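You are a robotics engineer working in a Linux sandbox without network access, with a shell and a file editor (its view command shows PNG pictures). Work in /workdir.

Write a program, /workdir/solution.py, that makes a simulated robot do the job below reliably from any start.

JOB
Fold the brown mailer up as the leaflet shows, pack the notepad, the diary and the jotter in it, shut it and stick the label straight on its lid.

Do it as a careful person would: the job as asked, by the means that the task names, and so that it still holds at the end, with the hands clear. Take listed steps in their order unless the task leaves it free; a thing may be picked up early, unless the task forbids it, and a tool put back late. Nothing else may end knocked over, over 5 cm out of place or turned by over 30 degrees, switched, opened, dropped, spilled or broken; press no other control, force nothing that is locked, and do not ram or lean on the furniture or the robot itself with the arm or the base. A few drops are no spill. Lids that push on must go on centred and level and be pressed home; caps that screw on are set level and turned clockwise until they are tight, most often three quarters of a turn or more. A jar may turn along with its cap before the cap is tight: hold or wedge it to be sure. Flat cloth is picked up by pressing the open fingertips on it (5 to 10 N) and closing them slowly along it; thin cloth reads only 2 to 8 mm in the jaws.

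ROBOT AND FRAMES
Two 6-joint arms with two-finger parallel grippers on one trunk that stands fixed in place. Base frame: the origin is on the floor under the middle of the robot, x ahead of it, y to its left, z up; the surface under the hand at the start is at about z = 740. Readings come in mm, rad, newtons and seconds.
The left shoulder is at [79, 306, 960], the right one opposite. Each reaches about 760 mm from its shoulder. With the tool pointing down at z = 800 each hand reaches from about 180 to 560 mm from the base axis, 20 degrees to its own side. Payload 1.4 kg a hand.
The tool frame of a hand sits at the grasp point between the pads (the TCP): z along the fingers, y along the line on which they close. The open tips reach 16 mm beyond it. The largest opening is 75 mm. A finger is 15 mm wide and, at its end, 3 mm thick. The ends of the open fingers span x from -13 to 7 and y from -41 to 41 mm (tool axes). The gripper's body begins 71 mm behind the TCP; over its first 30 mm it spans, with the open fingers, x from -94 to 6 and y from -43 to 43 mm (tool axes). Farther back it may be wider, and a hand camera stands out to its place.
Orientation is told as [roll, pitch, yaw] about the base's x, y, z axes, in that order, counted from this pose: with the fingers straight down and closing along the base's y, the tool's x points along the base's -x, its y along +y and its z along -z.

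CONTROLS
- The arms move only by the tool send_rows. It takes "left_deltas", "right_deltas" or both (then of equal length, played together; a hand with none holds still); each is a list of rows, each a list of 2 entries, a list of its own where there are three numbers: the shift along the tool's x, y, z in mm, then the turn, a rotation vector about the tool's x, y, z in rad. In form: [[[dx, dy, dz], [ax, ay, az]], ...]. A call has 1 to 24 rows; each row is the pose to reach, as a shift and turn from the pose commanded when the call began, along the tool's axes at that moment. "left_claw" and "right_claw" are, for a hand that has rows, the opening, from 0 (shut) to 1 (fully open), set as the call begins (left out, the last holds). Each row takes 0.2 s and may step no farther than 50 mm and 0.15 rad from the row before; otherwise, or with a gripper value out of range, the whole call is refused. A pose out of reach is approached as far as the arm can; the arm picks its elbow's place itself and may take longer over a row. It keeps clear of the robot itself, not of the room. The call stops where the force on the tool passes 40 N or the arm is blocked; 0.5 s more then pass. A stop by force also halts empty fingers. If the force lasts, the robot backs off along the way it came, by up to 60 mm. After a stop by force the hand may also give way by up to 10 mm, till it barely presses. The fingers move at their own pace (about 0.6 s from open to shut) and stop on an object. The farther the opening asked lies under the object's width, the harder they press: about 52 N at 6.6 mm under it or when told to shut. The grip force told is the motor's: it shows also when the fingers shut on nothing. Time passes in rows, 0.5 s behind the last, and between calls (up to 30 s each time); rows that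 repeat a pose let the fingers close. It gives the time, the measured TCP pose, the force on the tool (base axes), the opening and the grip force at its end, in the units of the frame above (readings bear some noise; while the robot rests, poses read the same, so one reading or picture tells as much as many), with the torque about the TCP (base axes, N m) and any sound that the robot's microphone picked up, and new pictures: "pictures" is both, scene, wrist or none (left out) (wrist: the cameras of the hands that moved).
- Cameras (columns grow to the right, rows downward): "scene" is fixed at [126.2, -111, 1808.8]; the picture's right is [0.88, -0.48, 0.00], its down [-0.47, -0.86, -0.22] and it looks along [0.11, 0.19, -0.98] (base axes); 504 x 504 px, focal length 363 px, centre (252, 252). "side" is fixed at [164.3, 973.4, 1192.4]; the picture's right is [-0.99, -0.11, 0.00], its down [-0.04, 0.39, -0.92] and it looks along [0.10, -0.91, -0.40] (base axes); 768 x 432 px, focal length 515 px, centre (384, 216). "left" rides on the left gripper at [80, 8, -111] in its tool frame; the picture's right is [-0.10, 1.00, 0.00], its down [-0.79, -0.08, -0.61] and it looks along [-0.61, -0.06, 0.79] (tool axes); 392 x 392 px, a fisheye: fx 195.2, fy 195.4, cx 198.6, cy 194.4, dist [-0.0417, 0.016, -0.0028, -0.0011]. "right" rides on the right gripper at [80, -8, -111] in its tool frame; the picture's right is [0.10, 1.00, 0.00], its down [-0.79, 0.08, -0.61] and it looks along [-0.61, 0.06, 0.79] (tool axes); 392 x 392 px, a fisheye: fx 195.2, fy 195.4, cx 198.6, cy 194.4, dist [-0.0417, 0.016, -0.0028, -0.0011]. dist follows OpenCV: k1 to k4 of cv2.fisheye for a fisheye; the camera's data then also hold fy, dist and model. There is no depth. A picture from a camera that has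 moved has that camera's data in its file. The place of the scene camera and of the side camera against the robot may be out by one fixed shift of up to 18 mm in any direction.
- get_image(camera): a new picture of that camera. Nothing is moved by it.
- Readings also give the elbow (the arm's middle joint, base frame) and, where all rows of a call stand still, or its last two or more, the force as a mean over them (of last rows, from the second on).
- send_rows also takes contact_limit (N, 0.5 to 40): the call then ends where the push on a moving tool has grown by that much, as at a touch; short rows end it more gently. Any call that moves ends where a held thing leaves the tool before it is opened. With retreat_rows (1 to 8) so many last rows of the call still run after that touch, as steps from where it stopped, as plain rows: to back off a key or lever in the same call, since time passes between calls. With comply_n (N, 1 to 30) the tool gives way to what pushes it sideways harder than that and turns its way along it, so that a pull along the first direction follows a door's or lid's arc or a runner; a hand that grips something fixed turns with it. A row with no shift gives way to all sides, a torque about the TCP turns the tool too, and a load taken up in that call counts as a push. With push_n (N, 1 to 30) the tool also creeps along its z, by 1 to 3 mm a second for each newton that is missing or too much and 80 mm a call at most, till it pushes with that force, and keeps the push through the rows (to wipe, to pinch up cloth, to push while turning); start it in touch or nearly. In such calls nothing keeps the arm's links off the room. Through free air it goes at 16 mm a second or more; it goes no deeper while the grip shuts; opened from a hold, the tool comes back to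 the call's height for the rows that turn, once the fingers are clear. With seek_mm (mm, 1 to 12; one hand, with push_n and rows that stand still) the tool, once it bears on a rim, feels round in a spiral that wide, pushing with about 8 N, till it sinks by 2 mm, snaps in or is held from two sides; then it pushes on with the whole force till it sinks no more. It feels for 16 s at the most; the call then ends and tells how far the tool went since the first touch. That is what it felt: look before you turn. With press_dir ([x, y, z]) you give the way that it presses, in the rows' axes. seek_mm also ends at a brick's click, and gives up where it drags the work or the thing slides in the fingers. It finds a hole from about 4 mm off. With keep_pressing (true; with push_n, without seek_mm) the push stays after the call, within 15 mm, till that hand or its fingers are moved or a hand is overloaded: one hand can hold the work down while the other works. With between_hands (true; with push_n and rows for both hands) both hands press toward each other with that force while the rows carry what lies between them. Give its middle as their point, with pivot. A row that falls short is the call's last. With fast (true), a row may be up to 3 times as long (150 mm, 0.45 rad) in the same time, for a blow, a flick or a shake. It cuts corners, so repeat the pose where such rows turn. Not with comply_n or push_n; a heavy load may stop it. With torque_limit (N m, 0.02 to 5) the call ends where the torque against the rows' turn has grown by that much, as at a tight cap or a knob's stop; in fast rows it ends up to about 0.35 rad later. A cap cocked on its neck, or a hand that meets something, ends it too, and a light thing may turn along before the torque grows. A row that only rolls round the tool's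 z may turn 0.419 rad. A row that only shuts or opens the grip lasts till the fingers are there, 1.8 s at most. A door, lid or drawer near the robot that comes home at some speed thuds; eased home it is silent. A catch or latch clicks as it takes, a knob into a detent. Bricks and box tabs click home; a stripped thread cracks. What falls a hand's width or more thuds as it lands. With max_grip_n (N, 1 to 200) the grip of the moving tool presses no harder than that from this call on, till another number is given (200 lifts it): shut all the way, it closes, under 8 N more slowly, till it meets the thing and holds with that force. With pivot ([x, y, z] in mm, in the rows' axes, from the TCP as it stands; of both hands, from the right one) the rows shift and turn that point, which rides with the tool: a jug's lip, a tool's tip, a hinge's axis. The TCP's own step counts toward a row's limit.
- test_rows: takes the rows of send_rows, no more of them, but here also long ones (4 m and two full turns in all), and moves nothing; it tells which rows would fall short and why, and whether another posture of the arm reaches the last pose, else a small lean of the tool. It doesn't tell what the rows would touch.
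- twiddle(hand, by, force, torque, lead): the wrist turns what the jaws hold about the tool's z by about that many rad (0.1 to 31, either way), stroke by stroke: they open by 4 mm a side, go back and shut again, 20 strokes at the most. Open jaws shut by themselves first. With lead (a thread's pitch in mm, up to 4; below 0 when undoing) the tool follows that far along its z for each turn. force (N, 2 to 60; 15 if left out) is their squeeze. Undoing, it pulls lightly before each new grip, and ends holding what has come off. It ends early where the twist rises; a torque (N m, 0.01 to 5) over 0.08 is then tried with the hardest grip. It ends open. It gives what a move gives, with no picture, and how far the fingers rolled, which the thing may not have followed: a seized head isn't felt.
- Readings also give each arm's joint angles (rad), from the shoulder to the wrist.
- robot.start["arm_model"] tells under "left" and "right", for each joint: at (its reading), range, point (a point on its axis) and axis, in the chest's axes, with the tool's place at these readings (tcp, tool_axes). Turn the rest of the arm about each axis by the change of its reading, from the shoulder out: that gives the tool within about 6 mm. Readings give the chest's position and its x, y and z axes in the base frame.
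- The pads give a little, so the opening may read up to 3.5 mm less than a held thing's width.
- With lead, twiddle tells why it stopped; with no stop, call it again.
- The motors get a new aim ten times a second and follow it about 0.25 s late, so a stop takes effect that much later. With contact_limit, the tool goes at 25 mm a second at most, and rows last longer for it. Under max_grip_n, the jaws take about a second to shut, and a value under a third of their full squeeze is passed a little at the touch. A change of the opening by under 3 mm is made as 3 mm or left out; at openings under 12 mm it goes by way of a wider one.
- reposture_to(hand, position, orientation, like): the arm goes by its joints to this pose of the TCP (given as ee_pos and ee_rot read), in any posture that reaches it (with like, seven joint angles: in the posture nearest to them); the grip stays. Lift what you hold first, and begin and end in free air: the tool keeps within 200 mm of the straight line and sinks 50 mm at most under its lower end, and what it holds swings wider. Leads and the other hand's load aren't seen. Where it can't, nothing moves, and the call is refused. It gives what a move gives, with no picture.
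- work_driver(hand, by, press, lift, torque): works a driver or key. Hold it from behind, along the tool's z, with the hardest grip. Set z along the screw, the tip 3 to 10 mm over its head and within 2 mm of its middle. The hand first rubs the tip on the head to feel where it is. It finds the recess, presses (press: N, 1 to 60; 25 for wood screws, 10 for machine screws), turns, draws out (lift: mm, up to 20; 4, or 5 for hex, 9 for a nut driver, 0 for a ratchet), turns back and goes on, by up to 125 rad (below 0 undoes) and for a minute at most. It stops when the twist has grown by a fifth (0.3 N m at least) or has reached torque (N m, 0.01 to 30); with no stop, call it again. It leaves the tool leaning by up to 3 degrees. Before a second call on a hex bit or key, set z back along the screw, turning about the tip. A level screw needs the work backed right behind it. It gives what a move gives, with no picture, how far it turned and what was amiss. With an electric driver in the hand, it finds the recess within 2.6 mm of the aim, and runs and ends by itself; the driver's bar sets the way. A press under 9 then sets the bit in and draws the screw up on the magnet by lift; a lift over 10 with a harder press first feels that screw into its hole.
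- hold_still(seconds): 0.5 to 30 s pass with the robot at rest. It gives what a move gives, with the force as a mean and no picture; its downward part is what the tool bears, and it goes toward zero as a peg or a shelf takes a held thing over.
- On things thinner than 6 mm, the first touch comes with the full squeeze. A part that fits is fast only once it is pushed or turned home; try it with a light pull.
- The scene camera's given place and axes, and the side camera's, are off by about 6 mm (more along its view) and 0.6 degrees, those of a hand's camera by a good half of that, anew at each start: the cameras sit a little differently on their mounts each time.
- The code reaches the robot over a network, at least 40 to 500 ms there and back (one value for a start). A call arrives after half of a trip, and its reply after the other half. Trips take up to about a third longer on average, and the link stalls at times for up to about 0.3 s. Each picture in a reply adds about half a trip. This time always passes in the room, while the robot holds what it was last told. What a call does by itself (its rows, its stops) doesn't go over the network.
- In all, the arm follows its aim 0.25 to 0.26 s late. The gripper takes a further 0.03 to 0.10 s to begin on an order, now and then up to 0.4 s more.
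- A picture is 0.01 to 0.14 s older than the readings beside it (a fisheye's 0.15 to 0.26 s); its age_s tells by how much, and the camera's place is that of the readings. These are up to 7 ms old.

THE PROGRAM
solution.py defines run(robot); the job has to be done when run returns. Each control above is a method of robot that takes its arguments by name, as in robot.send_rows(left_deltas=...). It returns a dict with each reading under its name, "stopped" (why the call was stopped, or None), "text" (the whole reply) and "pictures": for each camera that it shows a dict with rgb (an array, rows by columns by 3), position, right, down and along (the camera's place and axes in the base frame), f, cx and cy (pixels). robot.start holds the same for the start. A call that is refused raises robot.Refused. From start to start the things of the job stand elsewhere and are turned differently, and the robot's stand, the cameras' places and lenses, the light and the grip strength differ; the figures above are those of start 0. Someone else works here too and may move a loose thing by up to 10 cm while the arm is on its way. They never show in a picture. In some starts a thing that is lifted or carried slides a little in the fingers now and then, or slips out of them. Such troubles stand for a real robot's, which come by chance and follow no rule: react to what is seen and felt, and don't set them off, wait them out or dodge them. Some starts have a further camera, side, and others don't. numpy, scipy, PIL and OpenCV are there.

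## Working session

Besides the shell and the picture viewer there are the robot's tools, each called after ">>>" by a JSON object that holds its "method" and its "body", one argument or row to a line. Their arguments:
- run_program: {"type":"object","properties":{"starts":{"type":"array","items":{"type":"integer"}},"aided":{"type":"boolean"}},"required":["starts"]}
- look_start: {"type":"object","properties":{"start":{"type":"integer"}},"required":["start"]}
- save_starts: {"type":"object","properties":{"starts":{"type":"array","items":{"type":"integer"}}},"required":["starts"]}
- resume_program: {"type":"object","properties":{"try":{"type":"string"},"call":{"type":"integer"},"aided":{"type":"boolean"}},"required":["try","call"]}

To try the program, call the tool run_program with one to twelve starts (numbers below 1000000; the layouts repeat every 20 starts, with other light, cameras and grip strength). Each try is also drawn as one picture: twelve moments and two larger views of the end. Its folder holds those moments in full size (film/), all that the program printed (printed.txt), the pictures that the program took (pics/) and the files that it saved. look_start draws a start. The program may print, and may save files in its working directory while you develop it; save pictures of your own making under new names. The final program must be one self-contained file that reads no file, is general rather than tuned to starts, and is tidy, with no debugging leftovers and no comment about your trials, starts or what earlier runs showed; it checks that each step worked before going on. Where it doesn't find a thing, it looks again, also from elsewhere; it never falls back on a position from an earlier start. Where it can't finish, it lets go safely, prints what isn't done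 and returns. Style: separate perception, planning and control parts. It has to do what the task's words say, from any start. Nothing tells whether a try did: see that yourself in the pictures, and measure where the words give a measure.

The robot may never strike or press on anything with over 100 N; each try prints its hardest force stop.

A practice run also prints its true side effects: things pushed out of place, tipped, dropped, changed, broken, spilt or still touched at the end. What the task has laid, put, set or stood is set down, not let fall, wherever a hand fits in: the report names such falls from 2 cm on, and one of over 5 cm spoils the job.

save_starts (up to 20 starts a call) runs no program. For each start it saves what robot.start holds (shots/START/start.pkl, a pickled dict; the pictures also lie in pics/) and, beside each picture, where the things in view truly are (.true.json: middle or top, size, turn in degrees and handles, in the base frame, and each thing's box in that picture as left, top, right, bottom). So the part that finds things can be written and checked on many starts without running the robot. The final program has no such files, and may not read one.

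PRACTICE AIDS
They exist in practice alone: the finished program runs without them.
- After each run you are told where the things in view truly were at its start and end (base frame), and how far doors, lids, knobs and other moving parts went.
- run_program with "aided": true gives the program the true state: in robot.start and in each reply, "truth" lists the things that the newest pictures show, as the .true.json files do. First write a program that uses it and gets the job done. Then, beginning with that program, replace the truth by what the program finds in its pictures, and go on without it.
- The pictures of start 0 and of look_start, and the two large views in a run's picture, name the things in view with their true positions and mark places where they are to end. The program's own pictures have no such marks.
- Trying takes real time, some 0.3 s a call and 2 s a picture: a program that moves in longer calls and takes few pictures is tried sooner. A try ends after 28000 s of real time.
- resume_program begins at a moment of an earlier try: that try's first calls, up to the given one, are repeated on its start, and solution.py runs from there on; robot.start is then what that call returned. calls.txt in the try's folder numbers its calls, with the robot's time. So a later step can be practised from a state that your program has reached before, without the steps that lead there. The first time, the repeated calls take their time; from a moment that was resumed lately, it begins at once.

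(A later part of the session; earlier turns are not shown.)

```bash
cd /workdir && ./lg 112 | sed -E 's/l \[.*\| r/r/'
```

```text
#### 112_start4
resumed at 391 off 0.3
== 10 shut @391
 [397] travel r [18 -190 230] e[-2 0 -0] F[7 0 2] w54
 [398] travel (360,-4,-1)
 [399] swing_lid_down r [45 -11 236] e[-1 -1 2] F[-8 -5 -3] w54
 [400] swing_lid_down (360,-4,-1)
 [401] swing_lid_down r [17 -15 152] e[-5 -5 -4] F[-2 -0 6] w54
 [402] swing_lid_down (360,-4,-1) lid=4 tuck=116
 [403] swing_lid_down/shut: stopped in row 7 (right hand): the held thing left the tool; the commanded pose is now the measured one
 BLOCKED stopped in row 7 (right hand): the held thing left the tool; the comma swing_lid_down/shut
 [403] swing_lid_down r [9 -13 136] e[0 0 0] F[-1 -0 2] w42
 [404] swing_lid_down (360,-4,-1) lid=21
 [411] loc shut (350,-9,-4) lid=8 tuck=75 THINKS tuck=82
 [416] travel r [18 -190 229] e[-2 0 -1] F[3 2 -0] w54
 [417] travel (350,-9,-4)
 [418] swing_lid_down r [18 -11 228] e[-3 -1 -3] F[-6 -5 -4] w54
 [419] swing_lid_down (350,-9,-4)
 [420] swing_lid_down r [1 -16 144] e[-5 -6 -5] F[-3 1 6] w54
 [421] swing_lid_down (350,-9,-4) lid=11 tuck=116
 [422] swing_lid_down/shut: stopped in row 17 (right hand): the held thing left the tool; the commanded pose is now the measured one
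 BLOCKED stopped in row 17 (right hand): the held thing left the tool; the comm swing_lid_down/shut
 [422] swing_lid_down r [-27 -17 68] e[0 0 0] F[-1 0 1] w42
 [423] swing_lid_down (350,-9,-4) lid=78
 [430] loc shut (355,-11,-2) lid=44 tuck=78
 [435] travel r [20 -191 227] e[0 -1 -3] F[-6 2 -2] w54
 [436] travel (355,-11,-2) tuck=75
 [437] swing_lid_down r [-57 -11 181] e[1 -1 -2] F[-3 -5 -2] w54
 [438] swing_lid_down (355,-11,-2)
 [439] swing_lid_down r [-33 -16 99] e[2 -6 -4] F[-7 -4 2] w54
 [440] swing_lid_down (355,-11,-2) lid=48 tuck=116
 [441] swing_lid_down/shut: stopped in row 4 (right hand): the held thing left the tool; the commanded pose is now the measured one
 BLOCKED stopped in row 4 (right hand): the held thing left the tool; the comma swing_lid_down/shut
 [441] swing_lid_down r [-17 -17 97] e[0 0 0] F[-1 -1 -0] w41
 [442] swing_lid_down (359,-12,0) lid=56 ERR(-4,0,-3)
 [449] loc shut (359,-12,0) lid=43 tuck=75
EXC Failed the lid crease does not stay folded [('shut', 1879)]
 [449] at exc r [-30 -34 142] e[0 1 0] F[-0 1 -3] w41
 [453] exc (359,-12,0)
END
```

```bash
cd /workdir && wc -l src/*.py && cat src/j_lid.py
```

```text
   191 src/a_geometry.py
   149 src/b_arm.py
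   194 src/c_vision.py
   284 src/d_scene.py
   189 src/e_planning.py
   168 src/f_control.py
   213 src/g_worker.py
   343 src/h_folder.py
   125 src/i_packer.py
   117 src/j_lid.py
    70 src/k_label.py
    35 src/l_run.py
  2078 total


class LidCloser(Worker):
    """Folds the lid's tuck flap and wings and shuts the lid with all three inside."""

    def fold_flaps(self):
        self.scene.locate({"lid": self.folds["lid"]})
        self.repeat("the lid is not caught", LEFT, lambda: self.pinch_lid(LEFT), lambda: self.pinches(LEFT))
        self.fold("tuck", 60, RIGHT, lambda: self.fold_tuck(RIGHT), {"tuck": 74})
        for hand in (RIGHT, LEFT):
            self.repeat(f"the {hand} wing does not fold", hand, lambda: self.fold_wing(hand), lambda: self.pinches(hand, 2))
            self.folds[f"{hand} wing"] = 172.0
            self.leave_lid(OTHER[hand])
        self.leave_lid(LEFT)
        self.scene.locate({"left wing": 102, "right wing": 102, "tuck": self.folds["tuck"], "lid": 1})

    def shut(self):
        def attempt():
            self.hold_rim(LEFT)
            self.swing_lid_down(RIGHT)
            self.let_go(LEFT, 0, 60)

        self.fold("lid", 82, RIGHT, attempt, {"lid": 90})

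    def at_lid_edge(self, hand, u, v, force=NO_FORCE, opening=0.0, z=106):
        """The fork from the side at the upright lid, closing along u, its webs turned away from the tuck flap."""
        return self.aim(hand, (u, v, z), (90, 0, 48), force, fingertip(opening))

    def pinch_lid(self, hand):
        rig = self.rig
        self.travel(hand, self.at_lid_edge(hand, 30, 200, z=160), claws={hand: 40})
        rig.move({hand: [self.at_lid_edge(hand, 57, 165, z=130), self.at_lid_edge(hand, 58, 80)]}, speed=120)
        rig.grip(hand, 0, 5, max_grip_n=200)
        rig.move({hand: self.at_lid_edge(hand, 58, 80, (0, 0, -12))}, rest=1)

    def fold_tuck(self, hand):
        """Crease the tuck flap and swing it over with one finger.

        It is left short of square, for it is its spring against the front wall that keeps the lid shut.
        """
        rig, hinge, opening = self.rig, vec(59, 0, 173.5), 64

        def on(angle, push, gap, radius):
            backward, _, radial = ry(-angle).T
            return self.aim(hand, hinge + (0, -5, 0) + radius * radial + gap * backward, (-90, 0, 45), -push * backward,
                            fingertip(-opening))

        def held(angle, radius=20):
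            return self.aim(hand, hinge + (0, -5, radius), (-90, 0, 32), frame=self.box @ about(hinge, ry(-angle)))

        self.travel(hand, self.aim(hand, (20, 150, 230), (-90, 10, 50)), claws={hand: 45})
        if self.folds["tuck"] < 25:
            rig.move({hand: self.aim(hand, (50, 40, 245), (-90, 5, 45))})
            rig.move({hand: held(0)}, speed=100)
            rig.grip(hand, 0, 4, max_grip_n=200)
            rig.move({hand: [held(angle) for angle in (30, 60, 82)]}, rest=1)
            rig.move({hand: held(45)})
            rig.grip(hand, 30, 2)
        rig.move({hand: [held(45, 70), self.by(hand, on(45, 0, 25, 34), (0, 10, 25))]}, claws={hand: opening})
        rig.move(self.braced(hand, [on(*step) for step in (
            (45, 0, 14, 34), (50, 3, 4, 34), (75, 7, 3, 32), (100, 7.5, 2, 30), (125, 7.5, 2, 30))]), speed=60, rest=1)
        back = [on(*step) for step in ((100, 2, 4, 30), (70, 0, 8, 32), (45, 0, 25, 34))]
        rig.move(self.braced(hand, back + [self.by(hand, back[-1], (0, 30, 25))]), speed=100, rest=1)

    def fold_wing(self, hand):
        """Swing the wing round with one finger, then squeeze it flat on the lid and keep hold of both."""
        rig, opening = self.rig, 64

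        def on(angle, push, gap):
            backward, radial, _ = rz(angle).T
            u, v, _ = vec(59, 97.5, 0) + np.interp(angle, (75, 140), (37, 31)) * radial + gap * backward
            return self.at_lid_edge(hand, u, v, push * (0.2 * radial - backward), opening)

        if self.here(hand)[2] > 170:
            rig.move({hand: self.aim(hand, (20, 170, 215), (-60, 5, 45))})
        self.travel(hand, self.at_lid_edge(hand, 20, 190, opening=opening, z=150), claws={hand: opening})
        rig.move({hand: [self.at_lid_edge(hand, 80, v, opening=opening, z=z) for v, z in ((168, 125), (134, 106))]}, speed=120)
        rig.move(self.braced(hand, [on(*step) for step in (
            (0, 0, 8), (25, 3.5, 4), (50, 4.5, 2), (75, 4.5, 2), (100, 4, 2), (125, 3.5, 2), (140, 3, 2))]), speed=80, rest=1)
        rig.move(self.braced(hand, [self.at_lid_edge(hand, 56, 72)]), claws={hand: 0}, rest=5, max_grip_n=200)
        rig.move({hand: self.at_lid_edge(hand, 56, 72, (0, 0, -8))}, rest=1)

    def leave_lid(self, hand):
        self.rig.move({hand: self.rig[hand].aim.relaxed()})
        self.rig.move({hand: [self.at_lid_edge(hand, 42, 78), self.at_lid_edge(hand, 38, 100),
                              self.at_lid_edge(hand, 38, 165, z=135)]}, claws={hand: 64}, speed=120)

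    def hold_rim(self, hand):
        self.rig.move({hand: [self.aim(hand, (10, 170, 130), (0, 0, 60)), self.aim(hand, (15, 103, 90), (0, 0, 64))]},
                      claws={hand: 0})
        self.hold(hand, (15, 102, 64), (0, 0, 64), 18)

    def swing_lid_down(self, hand):
        """Press the tuck flap against the wings, and take that corner down into the box wedged in the fork."""
        rig, hinge, start = self.rig, vec(59, 10, 59.5), max(self.folds["lid"], 0.0)

        def lean(lid):
            return np.interp(lid, (25, 70), (0, 22))

        def on_tuck(lid, tuck, radius, gap, opening, push=0.0, slant=0.0):
            backward, _, radial = ry(-lid - tuck).T
            place = hinge + 114 * ry(-lid)[:, 2] + radius * radial + gap * backward
            return self.aim(hand, place, (-90, lean(lid), 25), push * ry(-lid - tuck - slant)[:, 2], fingertip(-opening))

        def on_lid(lid, forward, opening, push):
            backward, _, radial = ry(-lid).T
            return self.aim(hand, hinge + 70 * radial + 2 * backward, (-90, forward, 25), (0, 0, -push), fingertip(opening))

        self.travel(hand, self.aim(hand, (20, 190, 230), (-90, 0, 40)), claws={hand: 54})
        rig.move({hand: on_tuck(start, 35, 40, 15, 54).shifted((0, 0, 20))})
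        rig.move(self.braced(hand, [on_tuck(start, tuck, 40, gap, 54, push, 75) for tuck, gap, push in (
            (45, 10, 0), (70, 3, 2), (95, 2, 4.5), (118, 2, 5.5))]), speed=60, rest=1)
        rig.move(self.braced(hand, [on_tuck(lid, 116, min(40, 47 * np.cos(np.radians(lid - lean(lid))) - 2), 1.5, 42, 6, 32)
                                    for lid in np.linspace(start, 76, 8)]), claws={hand: 42}, speed=50, rest=1)
        rig.move(self.braced(hand, [on_lid(82, 5, 50, 7)]), claws={hand: 50}, rest=1)
        rig.move(self.braced(hand, [on_lid(90, 0, FULL_OPENING, push) for push in (8, 16)]), claws={hand: FULL_OPENING}, rest=1)
        self.lift_off([hand], 90)
```

```bash
cd /workdir && cat src/f_control.py src/g_worker.py
```

```text
# =============================================================================
# Control
# =============================================================================

class Failed(Exception):
    """A step did not work."""


class Blocked(Failed):
    """A move was stopped or fell short."""


class Arm:
    """One arm's state: what was read last, what is aimed at and what was commanded for it."""

    LEEWAY = 0.35       # rad by which the hand may be turned otherwise than aimed, at the edge of its reach

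    def __init__(self, start, hand):
        self.hand = hand
        self.model = ArmModel(start, hand)
        self.q = self.model.at.copy()
        self.read(start)
        self.restart()

    def read(self, reply):
        h = self.hand
        R = Rotation.from_euler("xyz", reply[f"{h}_ee_rot"]).as_matrix() @ TOOL_DOWN
        self.reading = Pose(reply[f"{h}_ee_pos"], R)
        self.q = self.model.solve(self.reading, np.array(reply[f"{h}_joint angles"])[JOINTS])
        self.width = reply[f"{h}_width"]
        self.force = np.array(reply[f"{h}_ft_force"], float)

    def restart(self):
        """Take the arm's present place as its aim and its command."""
        self.command = self.reading
        self.aim_q, self.slack = self.q.copy(), np.zeros(6)
        self.aim = Aim(self.tip(), self.pose.R)
        self.adrift = False         # whether the command is known only roughly

    def advance(self, rows, short):
        """Note that these rows have been run, the last one but for so many mm."""
        before = rows[-2][3] if len(rows) > 1 else self.command
        self.aim, self.aim_q, self.slack, command = rows[-1]
        self.command = command.toward(before, min(1.0, short / (command.gap(before)[0] + 1e-6)))

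    @property
    def pose(self):
        return self.model.true(self.q)

    def tip(self, point=TIP):
        return self.pose(point)

    def route(self, aim):
        """Aims on the straight line to this one, the hand turning the way that its joints allow."""
        goal, start = self.model.reach(aim, self.LEEWAY), self.aim.pose(aim.point)
        if goal is None:
            raise Blocked(f"the {self.hand} hand cannot reach {aim.place.round()}")
        return [Aim(start + share * (aim.place - start), self.model.true(self.aim_q + share * (goal - self.aim_q)).R,
                    point=aim.point) for share in (0.25, 0.5, 0.75)] + [aim]

    def commands(self, aims):
        """For each aim: the joints it needs, the lead against their friction, and the pose to command."""
        q, slack, out = self.aim_q, self.slack, []
        for aim in aims:
            new = self.model.follow(aim, q, self.LEEWAY)
            if new is None:
                raise Blocked(f"the {self.hand} hand cannot reach {aim.place.round()}")
            slack = np.clip(slack + (new - q) / np.radians(0.2), -1, 1)
            q = new
            joints = q + FRICTION * slack + self.model.give(q, aim)
            out.append((aim, q, slack, self.model.told(np.clip(joints, self.model.low, self.model.high))))
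        return out


class Rig:
    """Both arms, moved by true poses and forces."""

    ROW_TIME, ROW_SHIFT, ROW_TURN, ROWS = 0.2, 48.0, 0.145, 24

    def __init__(self, robot):
        self.robot = robot
        self.arms = {hand: Arm(robot.start, hand) for hand in HANDS}
        self.gains = {name: white_balance(data["rgb"]) for name, data in robot.start["pictures"].items()}
        self.clicks = 0

    def __getitem__(self, hand):
        return self.arms[hand]

    def picture(self, camera):
        return Picture(camera, self.robot.get_image(camera=camera)["pictures"][camera], self.gains[camera])

    def move(self, paths, speed=200.0, claws=None, rest=0, **options):
        """Run the hands together through their lists of aims; claws are openings in mm."""
        paths = {h: p if isinstance(p, list) else [p] for h, p in paths.items()}
        rows = self._rows(paths, speed)
        plan = {h: self[h].commands(aims + aims[-1:] * rest) for h, aims in rows.items()}
        self._send(plan, claws or {}, options)

    def grip(self, hand, opening, rows=3, **options):
        arm = self[hand]
        self._send({hand: [(arm.aim, arm.aim_q, arm.slack, arm.command)] * rows}, {hand: opening}, options)

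    def settle(self, hand):
        """In free air: command a hand to where it is, so that its command is known exactly again."""
        arm = self[hand]
        there = arm.reading
        turn = Rotation.from_matrix(there.R @ TOOL_DOWN).as_euler("xyz")
        reply = self.robot.reposture_to(hand=hand, position=there.p.tolist(), orientation=turn.tolist(),
                                        like=np.insert(arm.q, 2, 0.0).tolist())
        arm.read(reply)
        arm.restart()
        if not reply["stopped"]:
            arm.command = there

    def _rows(self, paths, speed):
        rows = {h: [] for h in paths}
        now = {h: self[h].aim for h in paths}
        for leg in range(max(map(len, paths.values()))):
            goals = {h: path[min(leg, len(path) - 1)] for h, path in paths.items()}
            count = 1
            for h, goal in goals.items():
                shift, turn = Pose(now[h].pose(goal.point), now[h].R).gap(Pose(goal.place, goal.R))
                count = max(count, shift / min(speed * self.ROW_TIME, 40.0), turn / 0.12,
                            np.linalg.norm(goal.force - now[h].force) / 3.0)
            count = int(np.ceil(count))
            for h, goal in goals.items():
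                rows[h] += [now[h].toward(goal, (i + 1) / count) for i in range(count)]
            now = goals
        return rows

    def _split_long_rows(self, plan):
        last = {h: self[h].command for h in plan}
        out = {h: [] for h in plan}
        for row in zip(*plan.values()):
            row = dict(zip(plan, row))
            gaps = np.array([last[h].gap(row[h][3]) for h in plan])
            count = max(1, int(np.ceil((gaps / (self.ROW_SHIFT, self.ROW_TURN)).max())))
            for h in plan:
                out[h] += [row[h][:3] + (last[h].toward(row[h][3], (i + 1) / count),) for i in range(count)]
                last[h] = row[h][3]
        return out

    def _send(self, plan, claws, options):
        plan = self._split_long_rows(plan)
        for first in range(0, len(next(iter(plan.values()))), self.ROWS):
            call = dict(options)
            for h, rows in plan.items():
                steps = [self[h].command.inv() @ row[3] for row in rows[first:first + self.ROWS]]
                call[f"{h}_deltas"] = [[s.p.tolist(), rotvec(s.R).tolist()] for s in steps]
                if h in claws:
                    call[f"{h}_claw"] = float(np.clip(claws[h] / FULL_OPENING, 0, 1))
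            reply = self.robot.send_rows(**call)
            self.clicks += reply["text"].count("click")
            for arm in self.arms.values():
                arm.read(reply)
            if reply["stopped"]:
                for h in plan:
                    self[h].restart()
                raise Blocked(reply["stopped"])
            short = re.search(r"(left|right) hand out of reach.*?row (\d+).*?short by ([\d.]+) mm", reply["text"])
            for h, rows in plan.items():
                done = rows[first:first + (int(short[2]) if short else self.ROWS)]
                self[h].advance(done, float(short[3]) if short and h == short[1] else 0.0)
                self[h].adrift |= bool(short)
            if short:
                raise Blocked(f"the {short[1]} hand falls short")


# =============================================================================
# The steps of the job
# =============================================================================

LEFT, RIGHT = HANDS
OUTER_PAD = fingertip(FULL_OPENING)


class Worker:
    """Moves that all steps share.

    Places are in the mailer's frame, told for the left hand and mirrored for the right.  A turn is the hand's
    yaw, then how far its fingers swing forward and inward.
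    """

    def __init__(self, rig, scene):
        self.rig, self.scene = rig, scene

    @property
    def box(self):
        return self.scene.box

    @property
    def folds(self):
        return self.scene.folds

    def aim(self, hand, place, turn=(0, 0, 0), force=NO_FORCE, point=TIP, frame=None):
        s, frame = SIDE[hand], frame or self.box
        mirror = vec(1, s, 1)
        return Aim(frame(mirror * place), frame.R @ hand_axes(s * turn[0], turn[1], -s * turn[2]),
                   self.box.R @ (mirror * force), mirror * point)

    def by(self, hand, aim, shift):
        return aim.shifted(self.box.R @ (vec(1, SIDE[hand], 1) * shift))

    def here(self, hand):
        arm = self.rig[hand]
        return self.box.inv()(arm.tip(arm.aim.point)) * (1, SIDE[hand], 1)

    def pinches(self, hand, layers=1):
        """Whether the fingers are shut on so many layers of card."""
        return CARD * (layers - 0.7) < self.rig[hand].width < CARD * (layers + 1)

    def touch(self, aims):
        """Set fingertips down gently where they are aimed."""
        self.rig.move({hand: aim.shifted((0, 0, 9)) for hand, aim in aims.items()}, speed=100)
        self.rig.move({hand: aim.shifted((0, 0, -3)) for hand, aim in aims.items()}, speed=15, rest=1)

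    def press(self, hands, newtons):
        arms = [self.rig[hand] for hand in hands]
        self.rig.move({a.hand: Aim(a.tip(a.aim.point), a.aim.R, (0, 0, -newtons), a.aim.point) for a in arms})

    def hold(self, hand, place, turn, newtons):
        self.touch({hand: self.aim(hand, place, turn)})
        self.press([hand], newtons)

    def lift_off(self, hands, rise):
        aims = {hand: self.rig[hand].aim.relaxed() for hand in hands}
        self.rig.move({hand: [aim, aim.shifted((0, 0, rise))] for hand, aim in aims.items()})

    def let_go(self, hand, opening=30, back=60):
        """Stop pressing, open the fingers and draw them back along themselves."""
        arm = self.rig[hand]
        self.rig.move({hand: arm.aim.relaxed()}, rest=1)
        self.rig.grip(hand, opening)
        self.rig.move({hand: arm.aim.shifted(-back * arm.aim.R[:, 2])})

    def braced(self, hand, aims, share=0.8, pull=0.0):
        """The working hand's aims, and those of the other hand, which holds the mailer against them."""
        holder = self.rig[OTHER[hand]].aim
        pushes = [-share * aim.force - pull * self.box.R[:, 0] for aim in aims]
        return {hand: aims, OTHER[hand]: [holder.shifted(0, (*push[:2], holder.force[2])) for push in pushes]}

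    def slide(self, paths):
        """Take what the fingertips press on through these places, then make up for the arms' give."""
        rig, aims = self.rig, {}
        for hand, places in paths.items():
            aim = rig[hand].aim
            aims[hand] = [Aim(b, aim.R, aim.force + 2 * (b - a) / (np.linalg.norm(b - a) + 0.5))
                          for a, b in zip([aim.place, *places], places)]
        rig.move(aims, speed=60, rest=1)
        for _ in range(2):
            short = {hand: (places[-1] - rig[hand].tip()) * (1, 1, 0) for hand, places in paths.items()}
            if max(map(np.linalg.norm, short.values())) > 3:
                rig.move({hand: rig[hand].aim.shifted(d) for hand, d in short.items()}, speed=40, rest=1)
        rig.move({hand: Aim(rig[hand].tip(), rig[hand].aim.R) for hand in paths})

    def drag(self, route, height):
        """Slide the mailer through these poses with one fingertip of each hand."""
        spot = np.clip(350 - self.box.p[0], 0, 100 if height <= CARD else 20), 85, height
        aims = {hand: self.aim(hand, spot, (0, 0, 10)) for hand in HANDS}
        self.rig.move({hand: self.rig[hand].route(aim.shifted((0, 0, 70))) for hand, aim in aims.items()},
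                      claws=dict.fromkeys(HANDS, 0))
        self.touch(aims)
        self.press(HANDS, 6)
        held = {hand: self.box.inv()(self.rig[hand].aim.place) for hand in HANDS}
        self.slide({hand: [pose(held[hand]) for pose in sweep(self.box, *route)[1:]] for hand in HANDS})
        self.scene.box = route[-1]
        self.lift_off(HANDS, 70)

    def stands_at(self, goal, distance=10.0, angle=4.0):
        shift, turn = self.box.gap(goal)
        return shift < distance and turn < np.radians(angle)

    def look_at(self, hand, point):
        """Pictures of a point from close above it."""
        arm = self.rig[hand]
        shoulder = arm.model.points[0]
        x, y = (point - shoulder)[:2]
        reach, heading = np.hypot(x, y), rz(np.degrees(np.arctan2(y, x)))
        place = (*(shoulder + np.clip(reach, 240, 530) * heading[:, 0])[:2], point[2] + 125)
        self.travel(hand, Aim(place, heading @ hand_axes(0, np.interp(reach, (340, 530), (0, 38)), 0)))
        return self.scene.look(hand, "scene")

    def travel(self, hand, aim, **options):
        self.rig.move({hand: self.rig[hand].route(aim)}, rest=1, **options)

    def step_aside(self, hand):
        self.travel(hand, Aim((320, 330 * SIDE[hand], TABLE_Z + 200), hand_axes()))

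    def back_off(self, hand):
        """Free a hand from whatever it touches and lift it clear."""
        arm = self.rig[hand]
        with suppress(Blocked):
            self.rig.move({hand: Aim(arm.tip(), arm.pose.R)})
            if 1 < arm.width < 12:
                self.rig.grip(hand, 25)
            out = arm.aim.shifted(np.maximum(-50 * arm.aim.R[:, 2], (min(0.0, 330 - arm.aim.place[0]), -50, -50)))
            self.rig.move({hand: [out, out.shifted((0, 0, np.clip(TABLE_Z + 130 - out.place[2], 0, 90)))]}, speed=100)
            if arm.adrift:
                self.rig.settle(hand)

    def repeat(self, what, hand, act, done, expected=None, tries=3):
        """Do something with a hand and look at the mailer, until it has worked."""
        other = self.rig[OTHER[hand]]
        for _ in range(tries):
            holding = other.aim
            try:
                act()
            except Blocked:
                if holding.force.any():
                    self.rig.move({other.hand: Aim(other.tip(holding.point), holding.R, holding.force, holding.point)})
                self.back_off(hand)
                if not holding.force.any():
                    self.back_off(other.hand)
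            self.scene.locate(expected)
            if done():
                return
        raise Failed(what)

    def fold(self, crease, least, hand, act, expected, tries=3):
        """Repeat a move until a crease is seen to be folded by at least so much."""
        self.repeat(f"the {crease} crease does not stay folded", hand, act, lambda: self.folds[crease] >= least,
                    expected, tries)


class Surveyor(Worker):
    """Finds the things, and calibrates the arms and the cameras on the flat blank."""

    LOOKOUTS = ((320, 330), (450, 300), (330, 450), (420, 170))
    VIEWS = (((0, 150, 130), (0, 0, 0)), ((-20, 130, 110), (-70, 0, 35)), ((70, 130, 110), (-25, 25, 20)),
             ((10, 130, 100), (30, 0, 40)), ((-30, 170, 110), (-50, -10, 5)), ((30, 100, 100), (0, 10, 15)))
    CLOSE_VIEWS = (((20, 100, 40), (-45, 15, 25)), ((0, 90, 35), (0, 0, 10)))

    def survey(self):
        scene = self.scene
        pictures = self.calibrate() or self.calibrate()
        if not pictures:
            raise Failed("the flat mailer is not found lying still")
        for count, more in enumerate(self.look_round()):
            pictures += more
            scene.books = {book: find_book(pictures, book) for book in BOOKS}
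            scene.label = find_label(pictures)
            if count and scene.label and all(scene.books.values()):
                outlines = [laid(self.box, panel[3]) for panel in PANELS.values()]
                scene.table = FreeTable(pictures, outlines + [footprint(p, BOOK + 8) for p in scene.books.values()])
                return
        raise Failed("not found: " + ", ".join(n for n, p in {**scene.books, "label": scene.label}.items() if not p))

    def look_round(self):
        for x, y in self.LOOKOUTS:
            self.rig.move({hand: self.rig[hand].route(Aim((x, y * SIDE[hand], TABLE_Z + 200), hand_axes()))
                           for hand in HANDS}, rest=1, claws=dict.fromkeys(HANDS, 0))
            yield self.scene.look("scene", *HANDS)

    def calibrate(self):
        """Gives the hand cameras' pictures, or None if the blank is not seen or has been moved meanwhile."""
        rig, scene, first = self.rig, self.scene, []
        for more in self.look_round():
            first += more
            scene.box = find_blank(first)
            if scene.box:
                break
        else:
            return None
        scene.calibration = calibration = Calibration({hand: rig[hand].model for hand in HANDS}, scene.box)
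        calibration.add(first[-3:-2])
        x, y = np.clip(scene.box.p[0], 330, 370), scene.box.p[1]
        pictures = []
        for views, frame in ((self.VIEWS, on_table(x, 0.6 * y, 0)), (self.CLOSE_VIEWS, on_table(x, y, 0))):
            for view in views:
                rig.move({hand: self.aim(hand, *view, frame=frame) for hand in HANDS}, rest=1)
                pictures += scene.look(*HANDS)
                calibration.add(pictures[-2:])
        calibration.add(first[-2:])
        self.lift_off(HANDS, 110)
        for picture in pictures:
            picture.pose = calibration.camera(picture)
        scene.box = calibration.mailer
        now, _, share = track(scene.look("scene"), [0.5], scene.box, scene.folds, (), 24)
        return pictures if share > 0.3 and self.stands_at(now, 5, 2) else None
```

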